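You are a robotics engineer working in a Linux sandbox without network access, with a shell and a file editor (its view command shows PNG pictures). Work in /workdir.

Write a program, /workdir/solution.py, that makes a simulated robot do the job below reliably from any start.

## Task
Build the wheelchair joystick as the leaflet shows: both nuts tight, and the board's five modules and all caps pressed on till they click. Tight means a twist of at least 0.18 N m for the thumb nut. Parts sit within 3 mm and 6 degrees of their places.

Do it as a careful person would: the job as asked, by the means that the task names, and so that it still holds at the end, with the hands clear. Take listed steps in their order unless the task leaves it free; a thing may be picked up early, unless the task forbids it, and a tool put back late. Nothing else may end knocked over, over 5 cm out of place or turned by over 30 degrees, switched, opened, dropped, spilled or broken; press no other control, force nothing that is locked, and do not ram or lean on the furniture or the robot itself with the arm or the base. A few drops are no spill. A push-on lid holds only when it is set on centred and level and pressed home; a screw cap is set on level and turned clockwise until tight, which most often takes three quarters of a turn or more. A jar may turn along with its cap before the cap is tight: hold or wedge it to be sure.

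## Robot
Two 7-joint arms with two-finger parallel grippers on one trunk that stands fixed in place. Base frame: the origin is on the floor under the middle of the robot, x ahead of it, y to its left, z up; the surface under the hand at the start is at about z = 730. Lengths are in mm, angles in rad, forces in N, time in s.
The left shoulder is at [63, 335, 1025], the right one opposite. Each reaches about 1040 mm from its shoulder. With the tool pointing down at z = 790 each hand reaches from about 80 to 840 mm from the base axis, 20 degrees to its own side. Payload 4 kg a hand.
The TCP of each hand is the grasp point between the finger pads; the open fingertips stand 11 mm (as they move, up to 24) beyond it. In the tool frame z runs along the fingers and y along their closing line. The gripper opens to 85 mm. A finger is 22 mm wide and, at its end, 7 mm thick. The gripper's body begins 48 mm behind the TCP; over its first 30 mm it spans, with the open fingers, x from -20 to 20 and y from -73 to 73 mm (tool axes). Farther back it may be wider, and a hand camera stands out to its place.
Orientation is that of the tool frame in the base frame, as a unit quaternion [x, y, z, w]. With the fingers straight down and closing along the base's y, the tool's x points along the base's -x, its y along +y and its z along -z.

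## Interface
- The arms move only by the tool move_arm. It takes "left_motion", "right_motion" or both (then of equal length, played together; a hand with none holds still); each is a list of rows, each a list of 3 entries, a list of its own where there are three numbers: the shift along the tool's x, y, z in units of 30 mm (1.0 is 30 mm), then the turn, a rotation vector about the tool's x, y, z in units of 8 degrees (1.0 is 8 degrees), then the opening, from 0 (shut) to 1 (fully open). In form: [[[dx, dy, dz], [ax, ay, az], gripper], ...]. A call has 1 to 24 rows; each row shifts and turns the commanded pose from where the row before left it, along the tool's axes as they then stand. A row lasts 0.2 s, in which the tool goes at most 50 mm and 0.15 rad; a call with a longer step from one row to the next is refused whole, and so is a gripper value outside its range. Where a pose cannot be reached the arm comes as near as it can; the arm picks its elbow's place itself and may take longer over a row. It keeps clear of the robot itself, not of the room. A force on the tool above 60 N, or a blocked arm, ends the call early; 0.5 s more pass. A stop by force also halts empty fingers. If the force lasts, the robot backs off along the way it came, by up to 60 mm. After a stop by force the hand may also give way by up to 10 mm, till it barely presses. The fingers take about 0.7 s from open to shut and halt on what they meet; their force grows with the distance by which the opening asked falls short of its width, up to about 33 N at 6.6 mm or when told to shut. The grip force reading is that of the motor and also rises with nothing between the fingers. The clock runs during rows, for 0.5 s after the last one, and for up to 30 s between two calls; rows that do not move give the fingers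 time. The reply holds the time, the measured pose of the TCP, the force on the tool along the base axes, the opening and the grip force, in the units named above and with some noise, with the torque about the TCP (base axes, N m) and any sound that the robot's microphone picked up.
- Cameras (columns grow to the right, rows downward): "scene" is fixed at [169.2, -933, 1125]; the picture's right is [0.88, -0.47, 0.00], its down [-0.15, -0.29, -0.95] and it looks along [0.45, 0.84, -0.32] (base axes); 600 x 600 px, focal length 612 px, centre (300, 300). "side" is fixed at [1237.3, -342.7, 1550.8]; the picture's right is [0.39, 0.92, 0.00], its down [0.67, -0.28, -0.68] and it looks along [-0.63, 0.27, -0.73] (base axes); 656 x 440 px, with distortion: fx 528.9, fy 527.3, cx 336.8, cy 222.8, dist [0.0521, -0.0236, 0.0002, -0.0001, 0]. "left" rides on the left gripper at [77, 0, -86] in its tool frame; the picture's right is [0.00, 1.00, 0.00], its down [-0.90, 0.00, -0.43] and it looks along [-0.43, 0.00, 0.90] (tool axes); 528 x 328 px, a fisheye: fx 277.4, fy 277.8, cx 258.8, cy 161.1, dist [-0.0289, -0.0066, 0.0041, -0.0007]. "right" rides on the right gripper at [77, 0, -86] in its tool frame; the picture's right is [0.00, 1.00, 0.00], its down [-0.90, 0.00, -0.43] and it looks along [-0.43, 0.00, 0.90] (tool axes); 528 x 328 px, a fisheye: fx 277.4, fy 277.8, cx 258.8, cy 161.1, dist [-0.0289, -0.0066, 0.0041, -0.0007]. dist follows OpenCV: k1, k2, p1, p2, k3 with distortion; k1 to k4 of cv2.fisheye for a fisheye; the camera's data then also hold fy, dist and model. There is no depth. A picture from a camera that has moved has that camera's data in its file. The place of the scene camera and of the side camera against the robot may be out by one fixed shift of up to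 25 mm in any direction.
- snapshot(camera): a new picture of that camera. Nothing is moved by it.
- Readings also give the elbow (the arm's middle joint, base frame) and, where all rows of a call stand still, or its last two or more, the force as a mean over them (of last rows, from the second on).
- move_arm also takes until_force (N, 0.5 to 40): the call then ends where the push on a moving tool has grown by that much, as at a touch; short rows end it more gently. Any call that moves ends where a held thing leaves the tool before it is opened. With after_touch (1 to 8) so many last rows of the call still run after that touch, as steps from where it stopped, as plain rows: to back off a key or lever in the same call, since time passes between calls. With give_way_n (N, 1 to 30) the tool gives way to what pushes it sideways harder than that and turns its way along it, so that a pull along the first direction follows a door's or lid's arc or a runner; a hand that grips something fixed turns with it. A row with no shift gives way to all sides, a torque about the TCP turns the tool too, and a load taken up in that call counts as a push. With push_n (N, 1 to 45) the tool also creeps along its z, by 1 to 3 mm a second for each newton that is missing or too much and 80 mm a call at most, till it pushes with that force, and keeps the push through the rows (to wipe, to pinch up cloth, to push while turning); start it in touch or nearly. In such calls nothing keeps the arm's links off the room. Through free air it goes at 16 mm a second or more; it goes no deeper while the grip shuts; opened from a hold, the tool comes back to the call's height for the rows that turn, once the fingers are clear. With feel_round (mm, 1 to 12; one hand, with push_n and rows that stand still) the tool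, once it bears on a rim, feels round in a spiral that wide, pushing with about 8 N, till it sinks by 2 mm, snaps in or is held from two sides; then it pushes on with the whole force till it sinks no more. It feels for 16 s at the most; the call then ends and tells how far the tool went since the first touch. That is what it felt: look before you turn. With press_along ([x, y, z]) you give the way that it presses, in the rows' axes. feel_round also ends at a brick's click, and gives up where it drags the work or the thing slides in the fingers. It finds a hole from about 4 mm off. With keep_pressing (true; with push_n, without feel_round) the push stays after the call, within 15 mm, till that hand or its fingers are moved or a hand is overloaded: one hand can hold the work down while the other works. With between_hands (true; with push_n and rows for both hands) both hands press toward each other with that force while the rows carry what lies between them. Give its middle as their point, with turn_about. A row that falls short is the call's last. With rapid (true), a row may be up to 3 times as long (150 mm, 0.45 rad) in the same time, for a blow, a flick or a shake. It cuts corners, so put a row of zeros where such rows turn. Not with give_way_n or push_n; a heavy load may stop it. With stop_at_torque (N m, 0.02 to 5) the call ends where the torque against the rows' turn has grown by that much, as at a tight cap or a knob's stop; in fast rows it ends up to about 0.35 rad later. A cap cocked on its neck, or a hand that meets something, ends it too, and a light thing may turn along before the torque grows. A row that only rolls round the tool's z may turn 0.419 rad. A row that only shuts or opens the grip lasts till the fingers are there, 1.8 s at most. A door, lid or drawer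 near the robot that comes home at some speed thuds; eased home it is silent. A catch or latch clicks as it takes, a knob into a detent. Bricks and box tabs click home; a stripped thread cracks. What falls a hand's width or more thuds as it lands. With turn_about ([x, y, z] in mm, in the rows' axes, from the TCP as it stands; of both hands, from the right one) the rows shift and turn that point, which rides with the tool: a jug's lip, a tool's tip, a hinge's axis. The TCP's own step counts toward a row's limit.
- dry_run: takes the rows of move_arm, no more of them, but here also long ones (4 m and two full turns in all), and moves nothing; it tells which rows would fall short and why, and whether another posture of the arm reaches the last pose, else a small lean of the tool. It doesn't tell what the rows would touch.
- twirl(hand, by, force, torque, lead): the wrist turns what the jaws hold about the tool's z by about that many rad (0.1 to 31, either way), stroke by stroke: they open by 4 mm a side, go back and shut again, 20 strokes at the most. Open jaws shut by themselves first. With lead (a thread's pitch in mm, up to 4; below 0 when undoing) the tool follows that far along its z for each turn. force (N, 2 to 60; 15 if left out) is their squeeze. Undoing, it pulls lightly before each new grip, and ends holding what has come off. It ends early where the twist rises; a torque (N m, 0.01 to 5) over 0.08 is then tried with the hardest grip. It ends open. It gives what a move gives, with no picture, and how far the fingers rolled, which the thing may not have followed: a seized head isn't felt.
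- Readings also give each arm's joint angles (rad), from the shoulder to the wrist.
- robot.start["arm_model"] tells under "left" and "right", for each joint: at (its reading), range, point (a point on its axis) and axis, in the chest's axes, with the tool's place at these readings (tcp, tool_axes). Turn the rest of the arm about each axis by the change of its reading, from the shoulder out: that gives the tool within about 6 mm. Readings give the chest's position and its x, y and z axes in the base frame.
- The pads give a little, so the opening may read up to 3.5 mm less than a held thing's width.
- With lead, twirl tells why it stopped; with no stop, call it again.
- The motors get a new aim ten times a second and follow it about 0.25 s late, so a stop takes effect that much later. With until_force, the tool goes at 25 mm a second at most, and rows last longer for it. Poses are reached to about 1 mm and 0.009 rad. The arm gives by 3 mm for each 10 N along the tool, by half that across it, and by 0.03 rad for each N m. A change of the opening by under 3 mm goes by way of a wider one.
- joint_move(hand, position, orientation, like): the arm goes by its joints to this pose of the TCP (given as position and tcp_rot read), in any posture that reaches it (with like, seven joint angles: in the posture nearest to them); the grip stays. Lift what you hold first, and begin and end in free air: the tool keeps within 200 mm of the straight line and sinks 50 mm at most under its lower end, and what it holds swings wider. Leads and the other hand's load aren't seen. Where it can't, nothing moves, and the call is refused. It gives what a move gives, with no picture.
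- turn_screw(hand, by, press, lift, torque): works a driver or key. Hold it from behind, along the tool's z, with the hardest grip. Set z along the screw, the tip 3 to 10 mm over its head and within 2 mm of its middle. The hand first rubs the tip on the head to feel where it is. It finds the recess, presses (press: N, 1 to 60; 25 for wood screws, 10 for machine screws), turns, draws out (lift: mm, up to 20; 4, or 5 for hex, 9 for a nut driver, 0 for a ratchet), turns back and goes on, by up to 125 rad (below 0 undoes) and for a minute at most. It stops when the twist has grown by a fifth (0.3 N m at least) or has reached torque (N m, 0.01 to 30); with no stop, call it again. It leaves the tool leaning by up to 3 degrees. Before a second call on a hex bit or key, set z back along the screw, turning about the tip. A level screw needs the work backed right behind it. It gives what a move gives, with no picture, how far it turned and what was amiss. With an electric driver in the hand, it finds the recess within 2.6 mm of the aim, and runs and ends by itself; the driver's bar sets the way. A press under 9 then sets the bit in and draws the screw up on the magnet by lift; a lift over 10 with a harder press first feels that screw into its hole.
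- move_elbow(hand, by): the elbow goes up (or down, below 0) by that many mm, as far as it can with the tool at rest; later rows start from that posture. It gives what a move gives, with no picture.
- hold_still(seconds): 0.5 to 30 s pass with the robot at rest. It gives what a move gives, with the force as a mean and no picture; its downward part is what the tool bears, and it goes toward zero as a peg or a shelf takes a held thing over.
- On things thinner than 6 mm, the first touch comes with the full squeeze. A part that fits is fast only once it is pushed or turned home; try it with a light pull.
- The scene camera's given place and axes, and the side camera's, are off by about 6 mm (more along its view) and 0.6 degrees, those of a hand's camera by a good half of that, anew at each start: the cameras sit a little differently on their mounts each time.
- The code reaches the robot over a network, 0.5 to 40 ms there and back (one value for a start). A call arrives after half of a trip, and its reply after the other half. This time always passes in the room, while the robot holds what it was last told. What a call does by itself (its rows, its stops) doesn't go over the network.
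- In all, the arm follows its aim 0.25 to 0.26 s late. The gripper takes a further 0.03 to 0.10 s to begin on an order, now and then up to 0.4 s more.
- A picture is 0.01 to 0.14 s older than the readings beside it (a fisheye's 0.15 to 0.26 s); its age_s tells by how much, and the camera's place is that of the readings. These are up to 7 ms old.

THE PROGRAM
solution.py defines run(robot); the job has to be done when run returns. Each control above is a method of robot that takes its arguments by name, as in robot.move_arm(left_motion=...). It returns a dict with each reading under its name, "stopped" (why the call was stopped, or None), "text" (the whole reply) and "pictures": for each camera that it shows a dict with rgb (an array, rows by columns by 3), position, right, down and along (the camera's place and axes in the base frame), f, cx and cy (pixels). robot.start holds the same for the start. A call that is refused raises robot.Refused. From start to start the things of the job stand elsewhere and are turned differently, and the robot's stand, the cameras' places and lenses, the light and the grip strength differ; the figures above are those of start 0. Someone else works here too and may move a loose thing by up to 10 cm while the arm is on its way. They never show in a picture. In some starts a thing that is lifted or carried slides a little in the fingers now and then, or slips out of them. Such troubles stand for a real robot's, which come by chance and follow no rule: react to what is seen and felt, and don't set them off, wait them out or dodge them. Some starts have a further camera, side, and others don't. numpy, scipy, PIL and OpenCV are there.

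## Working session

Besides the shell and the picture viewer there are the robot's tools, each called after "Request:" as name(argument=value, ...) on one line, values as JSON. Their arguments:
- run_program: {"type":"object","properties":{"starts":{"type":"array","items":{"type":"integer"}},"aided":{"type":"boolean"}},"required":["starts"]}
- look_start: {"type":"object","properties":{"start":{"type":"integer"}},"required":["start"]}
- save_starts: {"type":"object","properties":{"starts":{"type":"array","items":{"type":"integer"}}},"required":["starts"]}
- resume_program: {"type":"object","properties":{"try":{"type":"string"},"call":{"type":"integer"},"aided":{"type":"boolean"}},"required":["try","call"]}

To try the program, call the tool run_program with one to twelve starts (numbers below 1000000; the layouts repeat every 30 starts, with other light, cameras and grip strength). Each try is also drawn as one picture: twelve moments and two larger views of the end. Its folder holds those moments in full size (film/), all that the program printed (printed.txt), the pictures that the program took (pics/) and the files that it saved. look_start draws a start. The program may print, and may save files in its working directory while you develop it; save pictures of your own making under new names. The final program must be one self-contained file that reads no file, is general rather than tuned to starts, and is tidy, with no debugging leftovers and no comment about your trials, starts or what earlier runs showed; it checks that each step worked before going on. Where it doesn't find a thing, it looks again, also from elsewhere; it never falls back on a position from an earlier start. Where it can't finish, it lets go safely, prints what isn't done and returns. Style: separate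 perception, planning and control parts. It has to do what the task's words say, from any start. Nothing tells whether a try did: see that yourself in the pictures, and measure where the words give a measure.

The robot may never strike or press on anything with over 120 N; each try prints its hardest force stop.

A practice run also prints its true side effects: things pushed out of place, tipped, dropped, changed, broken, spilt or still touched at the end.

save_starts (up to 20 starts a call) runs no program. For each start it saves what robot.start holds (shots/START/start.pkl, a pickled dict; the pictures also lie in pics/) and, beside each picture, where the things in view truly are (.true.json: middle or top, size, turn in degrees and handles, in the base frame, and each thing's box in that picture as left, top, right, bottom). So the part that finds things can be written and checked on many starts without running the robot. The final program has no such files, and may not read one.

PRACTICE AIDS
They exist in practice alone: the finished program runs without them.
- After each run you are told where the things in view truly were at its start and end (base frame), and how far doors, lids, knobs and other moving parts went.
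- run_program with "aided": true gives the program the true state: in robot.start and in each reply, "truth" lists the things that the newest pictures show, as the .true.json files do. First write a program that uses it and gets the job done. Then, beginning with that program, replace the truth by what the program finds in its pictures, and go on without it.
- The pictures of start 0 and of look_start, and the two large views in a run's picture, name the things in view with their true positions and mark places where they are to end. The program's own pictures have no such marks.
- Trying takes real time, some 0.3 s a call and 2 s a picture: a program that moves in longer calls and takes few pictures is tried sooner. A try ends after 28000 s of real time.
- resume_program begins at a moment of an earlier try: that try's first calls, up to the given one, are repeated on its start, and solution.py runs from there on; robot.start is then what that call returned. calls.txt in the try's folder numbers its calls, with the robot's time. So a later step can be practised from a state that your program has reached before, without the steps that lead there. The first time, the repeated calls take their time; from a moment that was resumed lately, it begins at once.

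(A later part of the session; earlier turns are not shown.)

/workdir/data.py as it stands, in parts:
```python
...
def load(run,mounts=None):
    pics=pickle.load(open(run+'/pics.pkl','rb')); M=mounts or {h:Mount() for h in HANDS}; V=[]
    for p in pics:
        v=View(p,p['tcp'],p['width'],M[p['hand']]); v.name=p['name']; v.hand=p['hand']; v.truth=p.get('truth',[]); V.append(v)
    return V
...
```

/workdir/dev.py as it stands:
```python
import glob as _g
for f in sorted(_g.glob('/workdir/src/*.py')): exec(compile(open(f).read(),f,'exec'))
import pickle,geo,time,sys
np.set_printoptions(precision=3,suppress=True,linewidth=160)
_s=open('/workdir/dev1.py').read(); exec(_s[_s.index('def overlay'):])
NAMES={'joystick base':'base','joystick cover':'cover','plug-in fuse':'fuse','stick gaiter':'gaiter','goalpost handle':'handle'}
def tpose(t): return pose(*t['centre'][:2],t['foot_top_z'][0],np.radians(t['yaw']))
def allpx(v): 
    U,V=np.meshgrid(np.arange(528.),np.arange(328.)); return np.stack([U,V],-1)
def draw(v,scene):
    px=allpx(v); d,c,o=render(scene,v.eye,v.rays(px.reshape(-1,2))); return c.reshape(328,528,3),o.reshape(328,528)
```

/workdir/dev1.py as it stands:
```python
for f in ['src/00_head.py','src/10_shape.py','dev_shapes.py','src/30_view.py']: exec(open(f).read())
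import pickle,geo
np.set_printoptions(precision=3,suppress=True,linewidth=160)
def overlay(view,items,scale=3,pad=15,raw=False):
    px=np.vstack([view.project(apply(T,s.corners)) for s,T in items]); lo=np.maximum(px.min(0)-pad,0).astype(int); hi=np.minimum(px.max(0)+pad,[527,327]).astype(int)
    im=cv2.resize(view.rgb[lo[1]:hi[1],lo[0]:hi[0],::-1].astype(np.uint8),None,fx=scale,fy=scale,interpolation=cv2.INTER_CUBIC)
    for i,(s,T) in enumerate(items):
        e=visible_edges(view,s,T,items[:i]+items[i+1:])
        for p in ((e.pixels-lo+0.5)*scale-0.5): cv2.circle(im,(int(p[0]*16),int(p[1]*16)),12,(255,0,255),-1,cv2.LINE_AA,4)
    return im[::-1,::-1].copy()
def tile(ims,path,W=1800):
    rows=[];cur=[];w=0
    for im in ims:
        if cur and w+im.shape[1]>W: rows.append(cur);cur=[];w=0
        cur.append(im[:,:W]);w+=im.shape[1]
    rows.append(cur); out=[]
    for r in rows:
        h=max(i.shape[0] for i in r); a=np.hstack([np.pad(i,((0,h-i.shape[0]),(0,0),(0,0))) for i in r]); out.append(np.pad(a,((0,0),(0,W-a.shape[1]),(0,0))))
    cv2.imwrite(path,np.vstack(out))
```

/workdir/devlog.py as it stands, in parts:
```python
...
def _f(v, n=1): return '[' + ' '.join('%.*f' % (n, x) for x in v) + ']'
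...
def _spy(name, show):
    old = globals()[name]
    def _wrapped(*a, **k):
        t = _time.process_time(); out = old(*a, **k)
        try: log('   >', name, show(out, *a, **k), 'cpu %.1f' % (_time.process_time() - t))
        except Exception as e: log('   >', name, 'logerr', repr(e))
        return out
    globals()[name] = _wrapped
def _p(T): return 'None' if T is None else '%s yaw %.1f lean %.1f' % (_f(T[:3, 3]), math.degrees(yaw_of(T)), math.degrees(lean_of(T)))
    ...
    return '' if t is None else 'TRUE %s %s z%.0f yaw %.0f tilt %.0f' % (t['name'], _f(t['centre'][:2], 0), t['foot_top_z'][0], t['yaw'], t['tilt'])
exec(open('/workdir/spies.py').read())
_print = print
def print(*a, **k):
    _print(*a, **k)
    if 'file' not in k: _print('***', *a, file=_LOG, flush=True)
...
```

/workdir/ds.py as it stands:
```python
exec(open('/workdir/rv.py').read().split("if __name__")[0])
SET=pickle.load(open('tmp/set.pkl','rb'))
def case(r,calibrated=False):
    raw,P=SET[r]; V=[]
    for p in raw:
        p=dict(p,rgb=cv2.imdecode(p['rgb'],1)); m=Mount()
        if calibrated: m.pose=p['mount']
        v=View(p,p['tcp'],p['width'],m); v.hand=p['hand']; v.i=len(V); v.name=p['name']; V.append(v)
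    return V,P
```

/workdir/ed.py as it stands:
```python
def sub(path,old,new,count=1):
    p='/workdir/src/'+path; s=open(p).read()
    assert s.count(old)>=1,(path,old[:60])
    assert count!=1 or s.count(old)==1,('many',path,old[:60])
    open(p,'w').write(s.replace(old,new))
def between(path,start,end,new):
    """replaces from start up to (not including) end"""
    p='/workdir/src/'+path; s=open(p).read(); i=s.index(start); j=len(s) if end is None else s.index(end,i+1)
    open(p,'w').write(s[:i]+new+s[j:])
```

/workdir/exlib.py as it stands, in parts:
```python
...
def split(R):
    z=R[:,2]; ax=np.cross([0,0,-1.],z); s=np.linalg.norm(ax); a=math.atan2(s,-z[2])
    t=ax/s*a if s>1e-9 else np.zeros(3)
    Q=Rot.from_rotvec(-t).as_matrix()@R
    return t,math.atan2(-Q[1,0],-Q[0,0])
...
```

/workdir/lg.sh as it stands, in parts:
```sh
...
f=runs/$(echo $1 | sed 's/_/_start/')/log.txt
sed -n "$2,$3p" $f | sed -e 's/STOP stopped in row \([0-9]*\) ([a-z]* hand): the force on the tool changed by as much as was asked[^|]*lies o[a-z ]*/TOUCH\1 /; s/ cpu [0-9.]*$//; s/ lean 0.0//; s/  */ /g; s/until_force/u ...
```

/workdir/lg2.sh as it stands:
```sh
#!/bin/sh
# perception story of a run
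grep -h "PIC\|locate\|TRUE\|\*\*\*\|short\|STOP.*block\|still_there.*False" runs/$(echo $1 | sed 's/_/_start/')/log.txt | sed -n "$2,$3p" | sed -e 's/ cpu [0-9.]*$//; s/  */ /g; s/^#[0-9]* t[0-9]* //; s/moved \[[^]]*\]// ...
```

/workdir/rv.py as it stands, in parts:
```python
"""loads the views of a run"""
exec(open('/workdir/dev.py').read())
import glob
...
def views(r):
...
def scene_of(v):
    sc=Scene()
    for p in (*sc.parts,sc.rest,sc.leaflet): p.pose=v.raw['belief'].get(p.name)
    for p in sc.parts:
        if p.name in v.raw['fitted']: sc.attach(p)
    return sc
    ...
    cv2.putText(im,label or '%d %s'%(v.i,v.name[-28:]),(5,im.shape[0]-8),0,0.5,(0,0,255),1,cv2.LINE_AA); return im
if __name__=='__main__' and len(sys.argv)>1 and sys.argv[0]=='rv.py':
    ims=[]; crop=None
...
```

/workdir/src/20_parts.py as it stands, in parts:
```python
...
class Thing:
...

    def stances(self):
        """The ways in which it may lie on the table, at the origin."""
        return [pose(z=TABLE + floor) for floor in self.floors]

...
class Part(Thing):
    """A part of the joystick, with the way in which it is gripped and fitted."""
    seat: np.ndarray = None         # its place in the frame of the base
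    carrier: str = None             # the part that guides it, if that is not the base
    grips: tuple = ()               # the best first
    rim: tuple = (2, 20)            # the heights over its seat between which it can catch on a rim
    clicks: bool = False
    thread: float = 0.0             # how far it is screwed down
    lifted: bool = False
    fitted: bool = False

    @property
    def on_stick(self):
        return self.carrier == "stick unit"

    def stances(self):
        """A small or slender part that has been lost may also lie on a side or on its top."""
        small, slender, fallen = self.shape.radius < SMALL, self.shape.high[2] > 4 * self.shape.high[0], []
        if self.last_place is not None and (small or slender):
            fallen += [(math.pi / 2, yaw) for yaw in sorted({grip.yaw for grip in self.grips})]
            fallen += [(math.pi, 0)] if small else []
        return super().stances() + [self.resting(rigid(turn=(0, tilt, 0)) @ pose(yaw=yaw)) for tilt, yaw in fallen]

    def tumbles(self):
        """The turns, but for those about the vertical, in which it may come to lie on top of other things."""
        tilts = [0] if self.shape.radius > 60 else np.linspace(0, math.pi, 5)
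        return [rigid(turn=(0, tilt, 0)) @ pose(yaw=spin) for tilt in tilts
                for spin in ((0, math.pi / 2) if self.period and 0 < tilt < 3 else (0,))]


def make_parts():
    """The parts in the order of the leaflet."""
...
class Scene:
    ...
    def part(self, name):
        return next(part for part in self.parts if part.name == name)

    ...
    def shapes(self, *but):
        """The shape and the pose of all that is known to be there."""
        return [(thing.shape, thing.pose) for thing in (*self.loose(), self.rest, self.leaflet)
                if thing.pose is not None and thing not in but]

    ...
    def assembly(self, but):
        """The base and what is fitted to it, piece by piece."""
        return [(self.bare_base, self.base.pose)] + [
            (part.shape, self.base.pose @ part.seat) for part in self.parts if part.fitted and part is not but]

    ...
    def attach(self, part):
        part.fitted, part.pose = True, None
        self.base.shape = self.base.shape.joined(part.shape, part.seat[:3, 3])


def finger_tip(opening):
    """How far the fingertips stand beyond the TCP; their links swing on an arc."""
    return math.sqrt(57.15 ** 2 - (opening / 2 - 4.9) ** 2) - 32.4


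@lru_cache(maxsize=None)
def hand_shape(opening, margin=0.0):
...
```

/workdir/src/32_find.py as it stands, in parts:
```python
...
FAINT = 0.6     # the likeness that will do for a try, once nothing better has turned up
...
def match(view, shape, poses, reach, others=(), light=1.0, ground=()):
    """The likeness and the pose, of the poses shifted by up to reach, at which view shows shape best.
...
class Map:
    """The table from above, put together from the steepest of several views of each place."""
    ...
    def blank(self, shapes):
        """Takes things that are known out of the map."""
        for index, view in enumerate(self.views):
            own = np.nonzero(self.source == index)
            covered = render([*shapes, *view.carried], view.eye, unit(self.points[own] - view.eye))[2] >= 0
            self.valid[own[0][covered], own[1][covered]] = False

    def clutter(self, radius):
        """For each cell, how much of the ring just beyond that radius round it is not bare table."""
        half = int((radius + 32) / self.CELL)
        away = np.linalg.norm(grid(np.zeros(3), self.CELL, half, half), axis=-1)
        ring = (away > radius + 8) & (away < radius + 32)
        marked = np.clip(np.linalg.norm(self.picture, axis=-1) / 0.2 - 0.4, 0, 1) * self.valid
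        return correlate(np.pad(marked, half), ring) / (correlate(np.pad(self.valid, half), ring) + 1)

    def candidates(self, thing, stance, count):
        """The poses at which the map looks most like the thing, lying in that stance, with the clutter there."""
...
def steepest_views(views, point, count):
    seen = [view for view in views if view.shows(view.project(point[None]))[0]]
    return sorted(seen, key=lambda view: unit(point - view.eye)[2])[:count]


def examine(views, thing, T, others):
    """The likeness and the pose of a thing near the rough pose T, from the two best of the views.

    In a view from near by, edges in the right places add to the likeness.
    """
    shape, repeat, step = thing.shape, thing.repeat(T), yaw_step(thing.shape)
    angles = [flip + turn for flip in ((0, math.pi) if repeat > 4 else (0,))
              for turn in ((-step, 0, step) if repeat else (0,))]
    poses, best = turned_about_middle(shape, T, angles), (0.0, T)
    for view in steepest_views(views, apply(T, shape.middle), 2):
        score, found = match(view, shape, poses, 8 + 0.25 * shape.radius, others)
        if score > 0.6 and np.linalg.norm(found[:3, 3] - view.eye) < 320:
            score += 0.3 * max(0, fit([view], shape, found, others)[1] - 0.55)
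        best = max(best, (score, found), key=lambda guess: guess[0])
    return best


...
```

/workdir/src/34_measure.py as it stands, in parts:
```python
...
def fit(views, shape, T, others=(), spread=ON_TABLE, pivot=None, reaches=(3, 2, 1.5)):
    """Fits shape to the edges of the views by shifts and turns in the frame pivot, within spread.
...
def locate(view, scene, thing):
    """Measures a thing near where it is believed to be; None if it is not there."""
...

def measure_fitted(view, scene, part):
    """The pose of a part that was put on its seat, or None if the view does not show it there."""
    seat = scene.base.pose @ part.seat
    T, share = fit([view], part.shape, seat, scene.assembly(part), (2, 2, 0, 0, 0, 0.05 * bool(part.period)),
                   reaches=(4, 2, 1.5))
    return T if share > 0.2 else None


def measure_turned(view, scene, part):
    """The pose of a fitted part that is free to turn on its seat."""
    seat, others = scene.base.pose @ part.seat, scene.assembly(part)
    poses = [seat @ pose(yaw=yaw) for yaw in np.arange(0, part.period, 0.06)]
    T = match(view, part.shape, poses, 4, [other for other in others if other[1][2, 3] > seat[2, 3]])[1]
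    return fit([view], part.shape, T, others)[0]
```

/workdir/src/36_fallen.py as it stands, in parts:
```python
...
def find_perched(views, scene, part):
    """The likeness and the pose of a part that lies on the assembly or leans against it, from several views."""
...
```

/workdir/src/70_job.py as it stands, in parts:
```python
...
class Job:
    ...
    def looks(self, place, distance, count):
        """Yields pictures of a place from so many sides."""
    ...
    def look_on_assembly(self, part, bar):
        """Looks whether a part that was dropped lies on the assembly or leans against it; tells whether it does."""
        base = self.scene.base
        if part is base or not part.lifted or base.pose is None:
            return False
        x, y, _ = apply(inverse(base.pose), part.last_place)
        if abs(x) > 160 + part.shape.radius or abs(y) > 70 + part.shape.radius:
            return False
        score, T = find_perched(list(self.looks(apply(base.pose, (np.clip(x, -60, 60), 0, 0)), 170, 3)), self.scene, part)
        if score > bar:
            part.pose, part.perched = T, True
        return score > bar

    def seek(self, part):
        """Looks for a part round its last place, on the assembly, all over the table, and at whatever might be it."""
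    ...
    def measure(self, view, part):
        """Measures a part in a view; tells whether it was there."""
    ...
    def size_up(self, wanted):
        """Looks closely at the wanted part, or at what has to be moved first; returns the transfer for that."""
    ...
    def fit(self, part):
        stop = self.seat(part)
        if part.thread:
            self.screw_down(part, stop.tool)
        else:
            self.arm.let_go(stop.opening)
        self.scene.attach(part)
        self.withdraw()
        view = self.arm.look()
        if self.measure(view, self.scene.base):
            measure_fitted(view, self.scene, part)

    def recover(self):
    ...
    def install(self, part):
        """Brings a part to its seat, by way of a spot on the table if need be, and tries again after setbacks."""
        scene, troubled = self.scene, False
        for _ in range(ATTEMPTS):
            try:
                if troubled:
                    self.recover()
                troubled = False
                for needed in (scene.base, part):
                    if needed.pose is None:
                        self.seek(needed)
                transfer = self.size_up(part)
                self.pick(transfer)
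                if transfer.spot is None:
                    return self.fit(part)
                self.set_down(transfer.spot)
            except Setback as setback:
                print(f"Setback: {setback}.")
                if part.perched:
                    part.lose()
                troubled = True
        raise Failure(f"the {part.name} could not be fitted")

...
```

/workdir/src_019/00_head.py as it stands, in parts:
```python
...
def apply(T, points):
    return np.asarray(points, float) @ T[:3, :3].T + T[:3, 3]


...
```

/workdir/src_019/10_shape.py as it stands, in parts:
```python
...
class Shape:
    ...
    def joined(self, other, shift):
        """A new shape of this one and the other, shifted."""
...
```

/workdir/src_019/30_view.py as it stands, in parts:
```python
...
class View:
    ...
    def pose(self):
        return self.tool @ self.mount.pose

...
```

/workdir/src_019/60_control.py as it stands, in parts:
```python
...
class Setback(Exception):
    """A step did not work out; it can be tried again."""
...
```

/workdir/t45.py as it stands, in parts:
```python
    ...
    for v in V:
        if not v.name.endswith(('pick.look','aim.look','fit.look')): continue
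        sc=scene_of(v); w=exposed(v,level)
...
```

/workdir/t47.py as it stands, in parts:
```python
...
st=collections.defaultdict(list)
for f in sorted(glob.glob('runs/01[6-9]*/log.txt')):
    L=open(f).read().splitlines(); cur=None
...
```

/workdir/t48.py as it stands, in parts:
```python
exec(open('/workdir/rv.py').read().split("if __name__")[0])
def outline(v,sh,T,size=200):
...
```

```bash
cd /workdir && for r in 018_start6* 018_start7* 018_start8* ; do :; done; grep -H -B3 "slipped\|shifted in" runs/01[6-9]_start*/log.txt | grep -v "^--" | grep -v "   >" | sed -e 's/runs\///; s/\/log.txt//; s/STOP stopped in row/S/' | cut -c1-200 | grep -B1 "\*\*\*" | grep -v "^--"
```

```text
016_start12-#196 t365 l fit.seat.aim.travel.move r22  p[708.8 170.3 861.5] y-2.39 w0.0 F[0.5 0.2 -1.0] Tz-0.03 S 11 (left hand): the held thing left the tool; the commanded pose is now the measured on
016_start12:*** Setback: the cover slipped out of the fingers.
018_start62-#290 t586 r pick.move.<genexpr> r3  p[586.3 55.7 791.7] e[0.5 -0.5 3.9] y-2.52 w0.0 F[-0.6 -0.1 6.2] Tz0.01  
018_start62:*** Setback: the cover slipped out of the fingers.
018_start63-#501 t1117 r fit.seat.aim.travel.move.<genexpr> r16  p[666.2 -82.8 846.0] e[-1.1 0.7 0.6] y1.51 w15.2 F[0.3 -0.2 -0.1] Tz0.00  
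018_start63:*** Setback: the red cap shifted in the fingers.
018_start63-#581 t1268 r fit.seat.aim.travel.move.<genexpr> r15  p[579.3 -6.1 828.1] e[1.3 1.1 -2.8] y1.76 w19.4 F[-0.2 -0.0 0.3] Tz0.03  
018_start63:*** Setback: the gaiter shifted in the fingers.
018_start67-#269 t553 l pick.move.<genexpr> r3  p[689.4 191.5 789.9] e[-0.1 0.1 1.1] y1.61 w49.8 F[-0.2 -0.4 0.9] Tz0.03  
018_start67:*** Setback: the cover shifted in the fingers.
018_start67-#270 t554 l recover.withdraw.move.<genexpr> r4  p[689.4 190.8 791.9] e[0.0 -0.7 -13.0] y1.61 w0.0 F[-1.1 -0.2 1.6] Tz-0.02 S 2 (left hand): the held thing left the tool; the commanded pose
018_start67:*** Setback: the cover slipped out of the fingers.
018_start67-#459 t1024 r set_down.travel.move.<genexpr> r19  p[699.0 -313.2 794.7] y-2.97 w0.0 F[1.0 1.0 -0.4] Tz-0.04 S 8 (right hand): the held thing left the tool; the commanded pose is now the mea
018_start67:*** Setback: the blue cap slipped out of the fingers.
018_start67-#621 t1335 r fit.seat.aim.travel.move.<genexpr> r21  p[520.2 -341.5 795.6] y-3.04 w0.1 F[0.6 2.5 1.1] Tz0.00 S 8 (right hand): the held thing left the tool; the commanded pose is now the m
018_start67:*** Setback: the handle slipped out of the fingers.
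018_start67-#656 t1390 r fit.seat.aim.travel.move.<genexpr> r17  p[579.4 -51.9 902.4] e[0.0 -0.0 -0.1] y-2.98 w17.5 F[0.2 0.1 0.1] Tz-0.01  
018_start67:*** Setback: the handle cap shifted in the fingers.
018_start77-#122 t281 r fit.seat.aim.travel.move.<genexpr> r19  p[600.7 -247.5 875.0] y2.82 w0.2 F[-0.3 -0.3 -2.9] Tz0.00 S 14 (right hand): the held thing left the tool; the commanded pose is now the
018_start77:*** Setback: the circuit board slipped out of the fingers.
018_start81-#35 t101 l fit.seat.aim.travel.move.<genexpr> r14  p[572.7 226.1 874.5] y1.96 w0.0 F[-1.1 -1.7 -0.3] Tz-0.02 S 9 (left hand): the held thing left the tool; the commanded pose is now the me
018_start81:*** Setback: the stick unit slipped out of the fingers.
018_start81-#610 t1296 l fit.seat.aim.travel.move.<genexpr> r14  p[609.8 48.1 845.6] y-2.96 w0.0 F[1.4 1.2 0.1] Tz0.02 S 10 (left hand): the held thing left the tool; the commanded pose is now the mea
018_start81:*** Setback: the handle slipped out of the fingers.
019_start62-#101 t236 l set_down.travel.move.<genexpr> r14  p[547.9 -11.1 798.2] y-1.50 w0.2 F[-0.2 -1.3 -0.2] Tz0.03 S 10 (left hand): the held thing left the tool; the commanded pose is now the meas
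019_start62:*** Setback: the circuit board slipped out of the fingers.
019_start62-#124 t280 r fit.seat.lower.advance.<genexpr> r19 until_force=2.5 p[647.9 -144.5 812.3] y1.51 w0.2 F[0.1 -0.9 -0.7] Tz-0.05 S 8 (right hand): the held thing left the tool; the commanded pos
019_start62:*** Setback: the circuit board slipped out of the fingers.
019_start66-#509 t1062 r fit.seat.withdraw.move.<genexpr> r7  p[505.9 -127.6 865.4] e[-2.6 -6.0 -5.5] y2.48 w31.6 F[0.1 -0.3 0.2] Tz-0.01  
019_start66:*** Setback: the gaiter shifted in the fingers.
019_start66-#533 t1107 r fit.seat.lower.feel_in.<genexpr> r2 push_n=8 feel_round=5 p[507.8 -117.8 852.1] y-2.23 w0.1 F[0.2 -0.2 4.9] Tz-0.02 S 2 (right hand): the held thing left the tool; the command
019_start66:*** Setback: the gaiter slipped out of the fingers.
019_start83-#159 t312 l fit.seat.aim.travel.move.<genexpr> r13  p[537.5 104.8 896.8] y1.87 w0.1 F[-2.4 -1.7 0.1] Tz0.00 S 8 (left hand): the held thing left the tool; the commanded pose is now the mea
019_start83:*** Setback: the display slipped out of the fingers.
019_start83-#218 t412 l fit.seat.aim.travel.move.<genexpr> r24  p[573.6 106.6 895.5] y-1.50 w0.0 F[-0.5 -1.6 0.1] Tz-0.01 S 11 (left hand): the held thing left the tool; the commanded pose is now the 
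019_start83:*** Setback: the cover slipped out of the fingers.
019_start83-#233 t433 l fit.seat.aim.travel.move.<genexpr> r23  p[639.8 149.1 792.1] y-1.45 w0.0 F[-0.7 0.0 -0.7] Tz0.03 S 1 (left hand): the held thing left the tool; the commanded pose is now the me
019_start83:*** Setback: the cover slipped out of the fingers.
019_start87-#91 t207 l fit.seat.travel.move.<genexpr> r9  p[634.0 98.7 831.5] e[-1.4 -1.3 -1.4] y-3.07 w0.0 F[0.0 0.5 0.3] Tz-0.01 S 9 (left hand): the held thing left the tool; the commanded pose is 
019_start87:*** Setback: the circuit board slipped out of the fingers.
```

```bash
cd /workdir && grep -h "measure_fitted" runs/01[89]_start*/log.txt | sed 's/   > measure_fitted //; s/ cpu.*//' | python3 -c "
import sys,re,collections
import numpy as np
d=collections.defaultdict(list)
for l in sys.stdin:
    m=re.match(r'(.*?) (None|\[(.*)\] yaw (\S+))',l.strip())
    d[m[1]].append(None if m[2]=='None' else [*map(float,m[3].split())][:2]+[float(m[4])])
for k,v in d.items():
    a=np.array([x for x in v if x]); print(k,len(v),'none',v.count(None),'max',np.abs(a).max(0),'med',np.median(np.abs(a),0))
"; ./lg2.sh 019_66 150 400 | cut -c1-260 | tail -40
```

```text
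stick unit 20 none 0 max [0.8 0.7 1.1] med [0.2 0.1 0.3]
centring cone 20 none 0 max [1.4 0.7 0. ] med [0.35 0.4  0.  ]
circuit board 18 none 0 max [0.2 0.1 0.5] med [0.  0.  0.2]
buzzer 18 none 0 max [0.3 0.1 0. ] med [0.1 0.1 0. ]
fuse 17 none 0 max [0.8 0.4 0.9] med [0.2 0.1 0.4]
radio module 17 none 0 max [0.5 1.  1.7] med [0.2 0.2 0.3]
display 17 none 0 max [0.5 0.8 0.6] med [0.1 0.3 0.3]
relay 17 none 0 max [0.5 0.2 1. ] med [0.1 0.1 0.4]
cover 17 none 0 max [0.8 0.2 0.3] med [0.1 0.1 0. ]
first thumb nut 17 none 0 max [1.5 1.4 0. ] med [0.3 0.3 0. ]
second thumb nut 17 none 0 max [1. 1. 0.] med [0.7 0.4 0. ]
blue cap 17 none 0 max [0.5 0.4 0. ] med [0.3 0.1 0. ]
red cap 17 none 0 max [0.6 0.4 0. ] med [0.1 0.1 0. ]
green cap 17 none 0 max [0.6 0.8 0. ] med [0.1 0.2 0. ]
yellow cap 16 none 0 max [0.7 0.6 0. ] med [0.2 0.2 0. ]
gaiter 15 none 0 max [1.4 1.5 0. ] med [0.4 0.7 0. ]
gaiter ring 15 none 0 max [1.9 1.  0. ] med [0.5 0.3 0. ]
handle 15 none 0 max [2.3 1.  0.7] med [0.3 0.3 0.3]
handle cap 15 none 0 max [1.5 1.2 0. ] med [0.4 0.3 0. ]
*** Fitted the yellow cap. | 
82 pick.look locate gaiter [407.8 -273.6 730] yaw 0.1 lean 0   | 
83 pick.look 
84 fit.seat.aim.look locate base [512.9 -169.8 730] yaw -83.8 lean 0   | *** Setback: the gaiter shifted in the fingers. | 
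85 seek.look_round.look 
86 pick.look locate gaiter [590.1 -121.2 730] yaw -0 lean 0   | 
87 pick.look 
88 fit.seat.aim.look locate base [512.4 -172.1 730] yaw -83.1 lean 0   | *** Setback: the gaiter slipped out of the fingers. | 
89 seek.look_round.look 
90 pick.look locate gaiter None moved  | *** Setback: the gaiter has been moved. | 
91 seek.look_round.look 
92 pick.look locate gaiter None moved  | *** Setback: the gaiter has been moved. | 
93 seek.look_round.look 
94 seek.look_round.look 
95 seek.overview.look 
96 seek.overview.look 
97 seek.overview.look 
98 seek.overview.look 
99 seek.overview.look 
100 seek.overview.look 
101 pick.look locate gaiter None moved  | *** Setback: the gaiter has been moved. | 
102 seek.look_round.look r pick.travel.move.<genexpr> r24 p[156.4 229.6 845] y-0.01 w48.9 F[1 0.6 -0.8] Tz0.04 right hand out of reach, approached as far as the arm can: row 2 | *** Setback: the right arm fell short. | r recover.withdraw.move.<genexpr> r5 p[15
```

```bash
cd /workdir && export OMP_NUM_THREADS=1 OPENBLAS_NUM_THREADS=1 && cat > t49.py <<'E'
exec(open('/workdir/rv.py').read().split("if __name__")[0])
import collections
res=collections.defaultdict(lambda:([],[]))
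def test(v,sc,p):
    seat=sc.base.pose@p.seat
    T,share=fit([v],p.shape,seat,sc.assembly(p),(2,2,0,0,0,0.05*bool(p.period)),reaches=(4,2,1.5))
    return share
for r in sys.argv[1:]:
    V=[v for v in views(r) if v.name.endswith('fit.look')]
    for v in V:
        sc=scene_of(v); T=locate(v,sc,sc.base)
        if T is None: print('base none',r,v.i); continue
        sc.base.pose=T; done=[p for p in sc.parts if p.fitted]; last=done[-1]
        res[last.name][0].append(test(v,sc,last))
        i=sc.parts.index(last)+1
        if i<len(sc.parts): res[sc.parts[i].name][1].append(test(v,sc,sc.parts[i]))
for k,(a,b) in res.items(): print('%-18s present %s   absent %s'%(k,np.sort(a)[:6].round(2),np.sort(b)[::-1][:6].round(2)))
E
python3 t49.py 019_60 019_64 019_69 019_73 019_75 019_76 019_79 019_80 019_83 018_63 018_67 018_77 018_81 018_82
```

```text
stick unit         present [0.68 0.72 0.73 0.74 0.76 0.77]   absent []
centring cone      present [0.47 0.47 0.48 0.52 0.55 0.57]   absent [0.23 0.18 0.18 0.15 0.14 0.13]
circuit board      present [0.79 0.82 0.82 0.82 0.83 0.85]   absent [0.16 0.14 0.14 0.14 0.11 0.11]
buzzer             present [0.87 0.9  0.93 0.94 0.95 0.95]   absent [0.37 0.36 0.33 0.32 0.31 0.3 ]
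fuse               present [0.48 0.57 0.64 0.68 0.68 0.68]   absent [0.63 0.6  0.56 0.55 0.52 0.48]
radio module       present [0.61 0.62 0.63 0.64 0.65 0.66]   absent [0.72 0.61 0.59 0.58 0.56 0.56]
display            present [0.8  0.81 0.81 0.82 0.82 0.82]   absent [0.49 0.48 0.47 0.45 0.45 0.45]
relay              present [0.76 0.81 0.81 0.81 0.82 0.84]   absent [0.41 0.39 0.37 0.29 0.25 0.22]
cover              present [0.78 0.78 0.79 0.82 0.83 0.83]   absent [0.27 0.21 0.21 0.2  0.2  0.19]
first thumb nut    present [0.9  0.9  0.91 0.92 0.93 0.93]   absent [0.51 0.39 0.35 0.35 0.34 0.32]
second thumb nut   present [0.87 0.87 0.89 0.9  0.91 0.91]   absent [0.4  0.29 0.28 0.2  0.1  0.  ]
blue cap           present [0.79 0.84 0.84 0.86 0.86 0.86]   absent [0.12 0.11 0.1  0.1  0.09 0.08]
red cap            present [0.84 0.86 0.88 0.89 0.89 0.9 ]   absent [0.26 0.15 0.14 0.09 0.09 0.08]
green cap          present [0.72 0.78 0.82 0.85 0.85 0.87]   absent [0.11 0.04 0.03 0.03 0.03 0.03]
yellow cap         present [0.58 0.64 0.69 0.71 0.73 0.75]   absent [0.15 0.14 0.14 0.12 0.12 0.11]
gaiter             present [0.59 0.63 0.63 0.67 0.7  0.72]   absent [0.17 0.14 0.09 0.08 0.   0.  ]
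gaiter ring        present [0.7  0.71 0.75 0.75 0.8  0.81]   absent [0.23 0.22 0.22 0.22 0.21 0.2 ]
handle             present [0.67 0.7  0.72 0.72 0.73 0.73]   absent [0.15 0.15 0.14 0.13 0.13 0.1 ]
handle cap         present [0.84 0.88 0.91 0.92 0.92 0.93]   absent [0.16 0.16 0.13 0.1  0.08 0.08]
```

```bash
cd /workdir && export OMP_NUM_THREADS=1 OPENBLAS_NUM_THREADS=1 && cat t40.py; python3 rv.py 019_66:89,91,93,95,96,97,98,99,100
```

```text
exec(open('ds.py').read())
def near(P,p,T):
    names=[k for k in P if 'nut' in k] if 'nut' in p.name else [p.name]
    return min(math.dist(P[k][:2,3],T[:2,3]) for k in names if P[k] is not None)
mode=sys.argv[1]
for r in sys.argv[2:] or SET:
    V,P=case(r,mode=='seek'); V=V[:6]; t=time.time(); bad=[]
    if mode=='survey':
        sc=Scene(); table=Map(V,(620,-30),(400,700)); sc.leaflet.pose=table.leaflet(); search(table,sc,sc.parts)
        if math.dist(sc.leaflet.pose[:2,3],P['leaflet'][:2,3])>8: bad.append('leaflet %s vs %s'%(sc.leaflet.pose[:2,3].round(),P['leaflet'][:2,3].round()))
        for p in sc.parts:
            if p.pose is None: bad.append(p.name+' MISSING')
            elif P[p.name] is not None and (near(P,p,p.pose)>12 or p.period and abs(wrap(yaw_of(p.pose)-yaw_of(P[p.name]),p.period))>0.5): bad.append('%s %.0f at %s'%(p.name,near(P,p,p.pose),p.pose[:2,3].round()))
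    else:
        for name in ('radio module','fuse','yellow cap','gaiter ring','centring cone','handle cap'):
            sc=Scene()
            for p in sc.parts+[sc.leaflet]: p.pose=P[p.name]
            sc.note_rest(); sc.area=cv2.convexHull(np.float32([p.pose[:2,3] for p in sc.parts if p.pose is not None])); p=sc.part(name)
            if p.pose is None: continue
            p.pose=None; table=Map(V,(620,-30),(400,700)); search(table,sc,[p])
            if p.pose is None or near(P,p,p.pose)>12:
                bad.append('%s %s hints %s'%(name,None if p.pose is None else p.pose[:2,3].round(),[round(math.dist(h[:2],P[name][:2,3])) for h in (p.lose(),hints(table,sc,p))[1]]))
    print(r,'cpu %.0f'%(time.time()-t),bad,flush=True)
```

View /workdir/tmp/a.png

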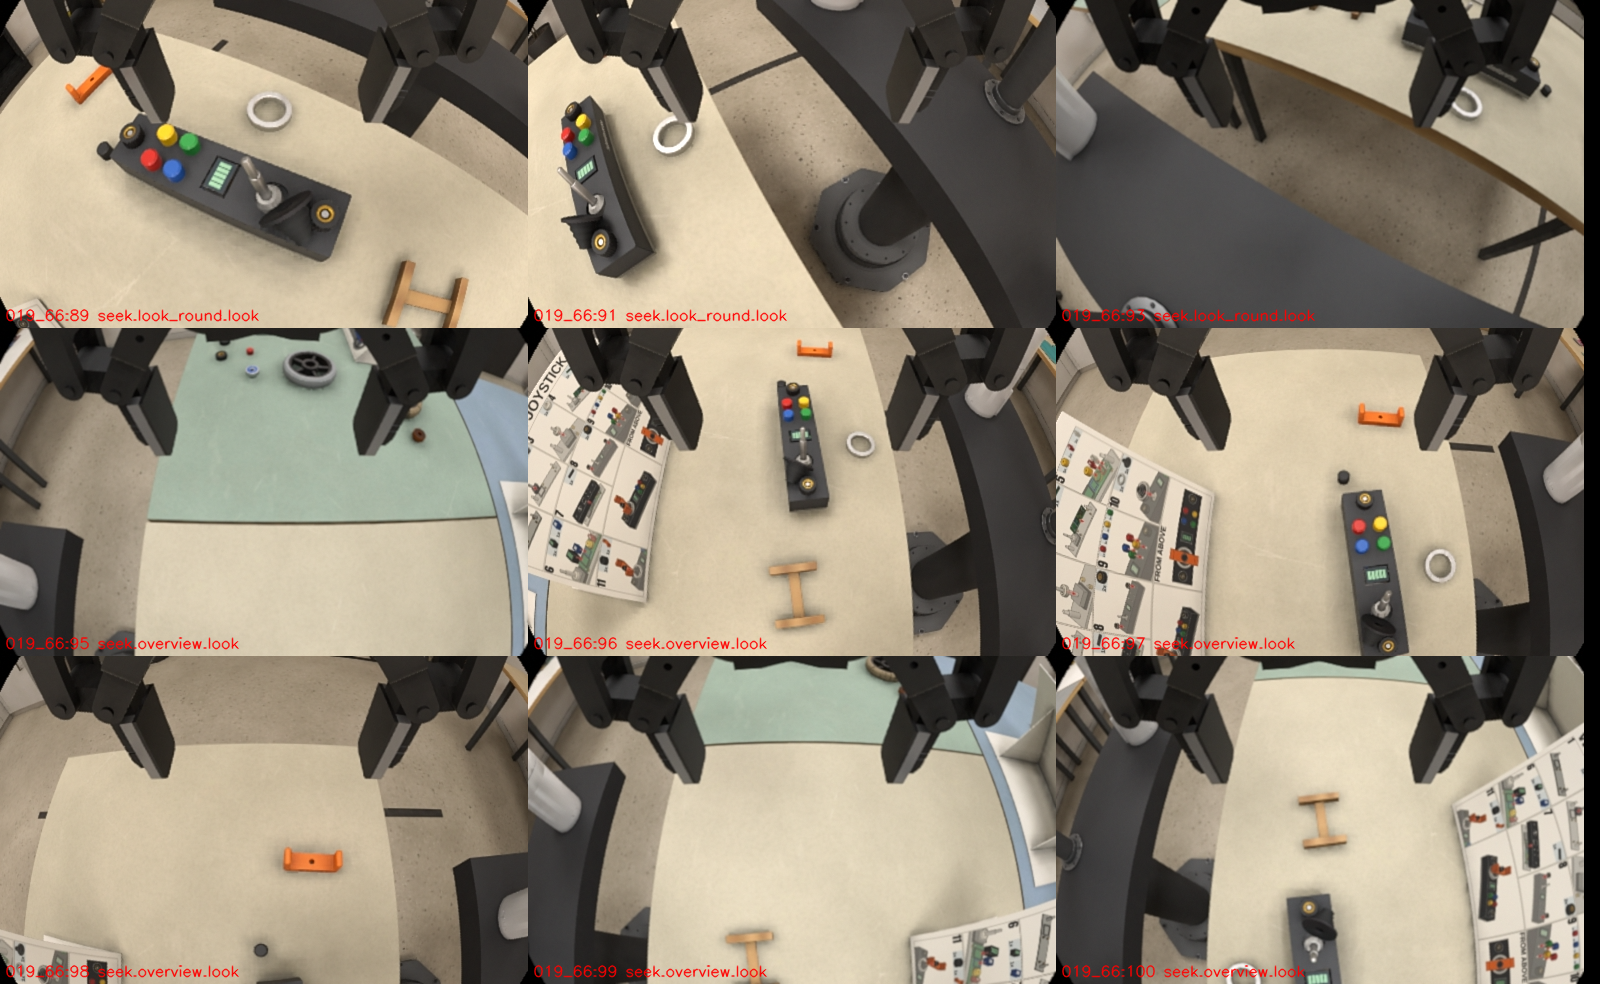

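```bash
cd /workdir && export OMP_NUM_THREADS=1 OPENBLAS_NUM_THREADS=1 && cat ds.py; cat > t50.py <<'E'
exec(open('ds.py').read())
exec(open('/workdir/rv.py').read().split("if __name__")[0].replace("exec(open('/workdir/dev.py').read())",""))
if sys.argv[1]=='false':
    V=views('019_66')
    for idx in ((89,),(91,),(93,94),range(95,101)):
        vs=[V[i] for i in idx]; sc=scene_of(vs[0]); p=sc.part('gaiter'); p.pose=None
        table=Map(vs,(620,-30),(400,700)) if len(vs)>2 else Map(vs,(400,-100),(300,300)); table.blank(sc.shapes())
        for T,c in table.candidates(p,p.stances()[0],5):
            s,T=examine(vs,p,T,sc.shapes()); print(idx,T[:2,3].round(),'clutter %.2f score %.2f'%(c,s))
else:
  for r in SET:
    V,P=case(r,True); table=Map(V[:6],(620,-30),(400,700)); out=[]
    for p in make_parts():
        if P[p.name] is None: continue
        i,j=np.round((P[p.name][:2,3]-table.points[0,0,:2])/2.5).astype(int); out.append((round(float(table.clutter(p.shape.radius)[i,j]),2),p.name))
    print(r,sorted(out)[::-1][:3],flush=True)
E
python3 t50.py false & python3 t50.py true > tmp/o.txt; wait; cat tmp/o.txt
```

```text
exec(open('/workdir/rv.py').read().split("if __name__")[0])
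SET=pickle.load(open('tmp/set.pkl','rb'))
def case(r,calibrated=False):
    raw,P=SET[r]; V=[]
    for p in raw:
        p=dict(p,rgb=cv2.imdecode(p['rgb'],1)); m=Mount()
        if calibrated: m.pose=p['mount']
        v=View(p,p['tcp'],p['width'],m); v.hand=p['hand']; v.i=len(V); v.name=p['name']; V.append(v)
    return V,P
(89,) [313. -25.] clutter 0.24 score 0.89
(89,) [ 220. -268.] clutter 0.42 score 0.00
(89,) [205.  67.] clutter 0.51 score 0.88
(89,) [ 204. -132.] clutter 0.65 score 0.89
(89,) [206. 195.] clutter 0.64 score 0.88
(91,) [ 573. -134.] clutter 0.02 score 0.76
(91,) [ 170. -319.] clutter 0.52 score 0.89
(91,) [171. -86.] clutter 0.57 score 0.89
(91,) [171. 199.] clutter 0.70 score 0.85
(91,) [170. 149.] clutter 0.66 score 0.85
(93, 94) [ 152. -401.] clutter 0.63 score 0.87
(93, 94) [152. 200.] clutter 0.65 score 0.88
(93, 94) [ 152. -362.] clutter 0.64 score 0.86
(93, 94) [143.  68.] clutter 0.66 score 0.86
(93, 94) [142. 131.] clutter 0.67 score 0.86
range(95, 101) [313. 276.] clutter 0.27 score 0.93
range(95, 101) [ 312. -278.] clutter 0.38 score 0.92
range(95, 101) [313. 114.] clutter 0.39 score 0.88
range(95, 101) [ 313. -139.] clutter 0.47 score 0.88
range(95, 101) [ 311. -551.] clutter 0.13 score 0.58
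018_60 [(0.39, 'stick unit'), (0.25, 'cover'), (0.16, 'buzzer')]
018_62 [(0.28, 'base'), (0.24, 'circuit board'), (0.2, 'cover')]
018_63 [(0.19, 'cover'), (0.17, 'circuit board'), (0.14, 'fuse')]
018_77 [(0.27, 'cover'), (0.24, 'circuit board'), (0.15, 'green cap')]
018_78 [(0.15, 'stick unit'), (0.12, 'radio module'), (0.1, 'handle cap')]
018_82 [(0.28, 'cover'), (0.15, 'radio module'), (0.15, 'blue cap')]
018_67 [(0.15, 'stick unit'), (0.11, 'cover'), (0.09, 'circuit board')]
018_81 [(0.23, 'circuit board'), (0.13, 'cover'), (0.1, 'display')]
016_4 [(0.33, 'stick unit'), (0.25, 'fuse'), (0.23, 'cover')]
016_8 [(0.3, 'cover'), (0.25, 'stick unit'), (0.13, 'centring cone')]
016_12 [(0.24, 'stick unit'), (0.09, 'first thumb nut'), (0.09, 'circuit board')]
016_14 [(0.3, 'radio module'), (0.27, 'cover'), (0.17, 'yellow cap')]
015_7 [(0.14, 'stick unit'), (0.11, 'cover'), (0.09, 'circuit board')]
015_10 [(0.29, 'cover'), (0.25, 'circuit board'), (0.11, 'second thumb nut')]
013_3 [(0.18, 'cover'), (0.18, 'circuit board'), (0.12, 'fuse')]
013_5 [(0.36, 'stick unit'), (0.11, 'cover'), (0.07, 'base')]
013_6 [(0.26, 'cover'), (0.14, 'radio module'), (0.11, 'base')]
```

```bash
cd /workdir && export OMP_NUM_THREADS=1 OPENBLAS_NUM_THREADS=1 && cat > t50.py <<'E'
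exec(open('ds.py').read())
import collections
def ex(vs,p,T,others):
    s,T=examine(vs,p,T,others)
    return s,max([fit([v],p.shape,T,others)[1] for v in steepest_views(vs,apply(T,p.shape.middle),2)] or [0]),T
if sys.argv[1]=='false':
  for r,n,sets in (('019_66','gaiter',((89,),(91,),(93,94),range(95,101))),('019_66','cover',(range(95,101),)),('019_66','handle cap',(range(95,101),)),('019_66','display',(range(95,101),)),('019_66','first thumb nut',(range(95,101),)),('019_66','circuit board',(range(95,101),))):
    V=views(r)
    for idx in sets:
        vs=[V[i] for i in idx]; sc=scene_of(vs[0]); p=sc.part(n); p.pose=None
        table=Map(vs,(620,-30),(400,700)) if len(vs)>2 else Map(vs,(400,-100),(300,300)); table.blank(sc.shapes())
        for T,c in table.candidates(p,p.stances()[0],5):
            s,e,T=ex(vs,p,T,sc.shapes())
            if s>0.6: print(n,idx,T[:2,3].round(),'clutter %.2f score %.2f share %.2f'%(c,s,e))
else:
  res=collections.defaultdict(list)
  for r in SET:
    V,P=case(r,False); out=[]
    for p in make_parts():
        if P[p.name] is None: continue
        res[p.name].append(ex(V[:6],p,P[p.name],[])[1])
  for k,v in res.items(): print(k,np.sort(v)[:6].round(2))
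E
python3 t50.py false & python3 t50.py true > tmp/o.txt; wait; cat tmp/o.txt
```

```text
gaiter (89,) [313. -25.] clutter 0.24 score 0.89 share 0.23
gaiter (89,) [205.  67.] clutter 0.51 score 0.88 share 0.12
gaiter (89,) [ 204. -132.] clutter 0.65 score 0.89 share 0.14
gaiter (89,) [206. 195.] clutter 0.64 score 0.88 share 0.19
gaiter (91,) [ 573. -134.] clutter 0.02 score 0.76 share 0.26
gaiter (91,) [ 170. -319.] clutter 0.52 score 0.89 share 0.00
gaiter (91,) [171. -86.] clutter 0.57 score 0.89 share 0.11
gaiter (91,) [171. 199.] clutter 0.70 score 0.85 share 0.09
gaiter (91,) [170. 149.] clutter 0.66 score 0.85 share 0.09
gaiter (93, 94) [ 152. -401.] clutter 0.63 score 0.87 share 0.08
gaiter (93, 94) [152. 200.] clutter 0.65 score 0.88 share 0.08
gaiter (93, 94) [ 152. -362.] clutter 0.64 score 0.86 share 0.08
gaiter (93, 94) [143.  68.] clutter 0.66 score 0.86 share 0.05
gaiter (93, 94) [142. 131.] clutter 0.67 score 0.86 share 0.05
gaiter range(95, 101) [313. 276.] clutter 0.27 score 0.93 share 0.21
gaiter range(95, 101) [ 312. -278.] clutter 0.38 score 0.92 share 0.23
gaiter range(95, 101) [313. 114.] clutter 0.39 score 0.88 share 0.29
gaiter range(95, 101) [ 313. -139.] clutter 0.47 score 0.88 share 0.26
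cover range(95, 101) [305.  38.] clutter 0.23 score 0.74 share 0.22
cover range(95, 101) [305. -51.] clutter 0.33 score 0.74 share 0.20
cover range(95, 101) [237.  45.] clutter 0.29 score 0.82 share 0.10
cover range(95, 101) [ 306. -122.] clutter 0.30 score 0.80 share 0.21
cover range(95, 101) [237. -53.] clutter 0.34 score 0.84 share 0.09
handle cap range(95, 101) [ 550. -335.] clutter 0.10 score 0.97 share 0.88
handle cap range(95, 101) [ 325. -557.] clutter 0.16 score 0.78 share 0.52
handle cap range(95, 101) [ 223. -557.] clutter 0.22 score 0.73 share 0.58
handle cap range(95, 101) [ 283. -557.] clutter 0.25 score 0.73 share 0.43
handle cap range(95, 101) [326. 295.] clutter 0.31 score 0.81 share 0.40
display range(95, 101) [324. 283.] clutter 0.26 score 0.82 share 0.25
display range(95, 101) [324. 136.] clutter 0.36 score 0.78 share 0.44
display range(95, 101) [ 324. -285.] clutter 0.36 score 0.82 share 0.28
display range(95, 101) [ 323. -142.] clutter 0.43 score 0.78 share 0.40
first thumb nut range(95, 101) [ 322. -559.] clutter 0.16 score 0.71 share 0.24
first thumb nut range(95, 101) [ 223. -560.] clutter 0.21 score 0.66 share 0.25
first thumb nut range(95, 101) [ 293. -560.] clutter 0.25 score 0.67 share 0.16
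circuit board range(95, 101) [317.  67.] clutter 0.41 score 0.62 share 0.24
circuit board range(95, 101) [ 287. -265.] clutter 0.27 score 0.60 share 0.12
circuit board range(95, 101) [317. -95.] clutter 0.49 score 0.62 share 0.17
base [0.75 0.79 0.79 0.81 0.81 0.82]
stick unit [0.84 0.9  0.91 0.91 0.91 0.92]
centring cone [0.68 0.7  0.72 0.77 0.79 0.8 ]
circuit board [0.72 0.72 0.75 0.81 0.83 0.83]
buzzer [0.99 1.   1.   1.   1.   1.  ]
fuse [0.86 0.89 0.91 0.91 0.93 0.94]
radio module [0.66 0.66 0.76 0.77 0.82 0.82]
display [0.91 0.91 0.92 0.93 0.93 0.94]
relay [0.89 0.93 0.93 0.95 0.95 0.96]
cover [0.75 0.85 0.91 0.93 0.93 0.93]
first thumb nut [0.72 0.72 0.88 0.94 0.99 0.99]
second thumb nut [0.69 0.77 0.77 0.81 0.92 0.97]
blue cap [0.88 0.88 0.89 0.89 0.9  0.91]
red cap [0.9  0.9  0.91 0.91 0.91 0.91]
green cap [0.72 0.83 0.87 0.88 0.89 0.89]
yellow cap [0.82 0.9  0.9  0.91 0.91 0.92]
gaiter [0.76 0.8  0.88 0.88 0.94 0.97]
gaiter ring [0.89 0.9  0.9  0.92 0.92 0.93]
handle [0.85 0.87 0.9  0.92 0.93 0.93]
handle cap [0.81 0.83 0.89 0.9  0.9  0.91]
```

```bash
cd /workdir && export OMP_NUM_THREADS=1 OPENBLAS_NUM_THREADS=1 && cat > e1.py <<'E'
from ed import *
between('32_find.py','    In a view from near by, edges','    shape, repeat, step = thing.shape','''    Missing edges take from the likeness; in a view from near by, edges in the right places add to it.
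    """
''')
sub('32_find.py','''        if score > 0.6 and np.linalg.norm(found[:3, 3] - view.eye) < 320:
            score += 0.3 * max(0, fit([view], shape, found, others)[1] - 0.55)
''','''        if score > FAINT:
            surplus, near = fit([view], shape, found, others)[1] - 0.55, np.linalg.norm(found[:3, 3] - view.eye) < 320
            score += surplus * (0.8 if surplus < 0 else 0.3 * near)
''')
between('34_measure.py','def measure_fitted','def measure_turned','''def on_its_seat(views, scene, part):
    """Whether the views show a part on its seat."""
    seat = scene.base.pose @ part.seat
    T, share = fit(views, part.shape, seat, scene.assembly(part), (2, 2, 1, 0, 0, 0.05 * bool(part.period)),
                   reaches=(4, 2, 1.5))
    return share > 0.38 and np.linalg.norm(T[:3, 3] - seat[:3, 3]) < 3


''')
sub('20_parts.py','''        self.base.shape = self.base.shape.joined(part.shape, part.seat[:3, 3])
''','''        self.base.shape = self.base.shape.joined(part.shape, part.seat[:3, 3])

    def detach(self, part):
        """Takes back a part that is not on its seat after all."""
        part.fitted, part.last_place, self.base.shape = False, (self.base.pose @ part.seat)[:3, 3], self.bare_base
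        for other in self.parts:
            if other.fitted:
                self.attach(other)
''')
sub('20_parts.py','''    def stances(self):
        """A small or slender''','''    @property
    def lies_loose(self):
        """Whether nothing but its weight keeps it on its seat."""
        return not (self.clicks or self.thread)

    def stances(self):
        """A small or slender''')
sub('70_job.py','''        if self.measure(view, self.scene.base):
            measure_fitted(view, self.scene, part)
''','''        if self.measure(view, self.scene.base) and part.lies_loose and not on_its_seat([view], self.scene, part):
            self.scene.detach(part)
            raise Setback(f"the {part.name} is not on its seat")
''')
sub('70_job.py','''        score, T = find_perched(list(self.looks(apply(base.pose, (np.clip(x, -60, 60), 0, 0)), 170, 3)), self.scene, part)
        if score > bar:
''','''        views = list(self.looks(apply(base.pose, (np.clip(x, -60, 60), 0, 0)), 170, 3))
        if not self.measure(views[-1], base):
            raise Setback("the base has been moved")
        if part.lies_loose and on_its_seat(views, self.scene, part):
            self.scene.attach(part)
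            return True
        score, T = find_perched(views, self.scene, part)
        if score > bar:
''')
sub('70_job.py','''                        self.seek(needed)
                transfer = self.size_up(part)
''','''                        self.seek(needed)
                if part.fitted:
                    return
                transfer = self.size_up(part)
''')
sub('70_job.py','''                if transfer.spot is None:
                    return self.fit(part)
''','''                if transfer.spot is None:
                    self.fit(part)
                    return
''')
E
python3 e1.py; python3 - <<'E'
s=open('/workdir/spies.py').read()
import re
s=re.sub(r"_spy\('measure_fitted'.*\n","""_spy('on_its_seat', lambda r, views, scene, part: '%s %s' % (part.name, r))
_spy('find_perched', lambda r, views, scene, part: '%s score %.2f middle %s %s TRUE %s' % (part.name, r[0], _f(apply(r[1], part.shape.middle)), _p(r[1]), _truth_of(part)))
def _truth_of(part):
    key = part.name.replace('first ', '').replace('second ', '')
    return [(_f(t['centre'], 0), t['foot_top_z'], t['yaw'], t['tilt']) for t in _S.get('truth') or [] if t['name'].endswith(key) or t['name'].startswith(key) and key not in ('gaiter', 'handle')]
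""",s)
open('/workdir/spies.py','w').write(s)
E
python3 - <<'E'
import pickle,json
L=pickle.load(open('/workdir/tmp/layouts30.pkl','rb'))
print({n:tuple(L[n]['base'][:2,3].round().astype(int).tolist()) for n in range(30)})
import glob
t=json.load(open(sorted(glob.glob('/workdir/shots/1/pics/*scene*.true.json'))[0]))
print(t if isinstance(t,list) and 0 else json.dumps(t)[:1500])
E
```

```text
{0: (645, -92), 1: (614, -35), 2: (650, -119), 3: (654, -46), 4: (583, -76), 5: (503, 45), 6: (515, -170), 7: (618, -103), 8: (506, -24), 9: (450, 65), 10: (583, 61), 11: (443, 77), 12: (543, -17), 13: (492, 12), 14: (459, 4), 15: (562, -78), 16: (422, -101), 17: (678, -178), 18: (743, 30), 19: (466, 79), 20: (414, -137), 21: (613, 98), 22: (634, -74), 23: (564, 22), 24: (504, 110), 25: (574, 18), 26: (513, 29), 27: (604, 98), 28: (515, -60), 29: (518, -36)}
{"time_s": 0.0, "things": [{"name": "joystick base", "centre": [614.0, -35.0, 760.0], "size": [240.0, 60.0, 61.0], "yaw": -97.0, "tilt": 0, "foot_top_z": [730.0, 791.0], "box": [247, 284, 320, 350]}, {"name": "stick unit", "centre": [529.0, 387.0, 777.0], "size": [36.0, 36.0, 94.0], "yaw": 109.0, "tilt": 0, "foot_top_z": [730.0, 824.0], "box": [152, 244, 176, 291]}, {"name": "centring cone", "centre": [726.0, -107.0, 736.0], "size": [25.0, 24.0, 13.0], "yaw": 33.0, "tilt": 0, "foot_top_z": [730.0, 743.0], "box": [352, 325, 367, 336]}, {"name": "stick gaiter", "centre": [469.0, -188.0, 745.0], "size": [48.0, 48.0, 31.0], "yaw": 93.0, "tilt": 0, "foot_top_z": [730.0, 761.0], "box": [213, 344, 246, 372]}, {"name": "gaiter ring", "centre": [565.0, -530.0, 735.0], "size": [54.0, 54.0, 11.0], "yaw": -102.0, "tilt": 0, "foot_top_z": [730.0, 741.0], "box": [390, 421, 439, 448]}, {"name": "goalpost handle", "centre": [719.0, -214.0, 748.0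], "size": [26.0, 86.0, 36.0], "yaw": -173.0, "tilt": 0, "foot_top_z": [730.0, 766.0], "box": [367, 323, 413, 359]}, {"name": "circuit board", "centre": [477.0, 206.0, 748.0], "size": [122.0, 46.0, 8.0], "yaw": -90.0, "tilt": 0, "foot_top_z": [744.0, 752.0], "box": [143, 292, 184, 310]}, {"name": "joystick cover", "centre": [720.0, 170.0, 752.0], "size": [240.0, 60.0, 45.0], "yaw": -92.0, "tilt": 0, "foot_top_z": [730.0, 775.0], "box": [254, 271, 329, 316]}, {"name": "handle cap", "centre": [565.0, -429.0, 739.0], "size": [20.0, 20.0, 18.0], "yaw": -8
```

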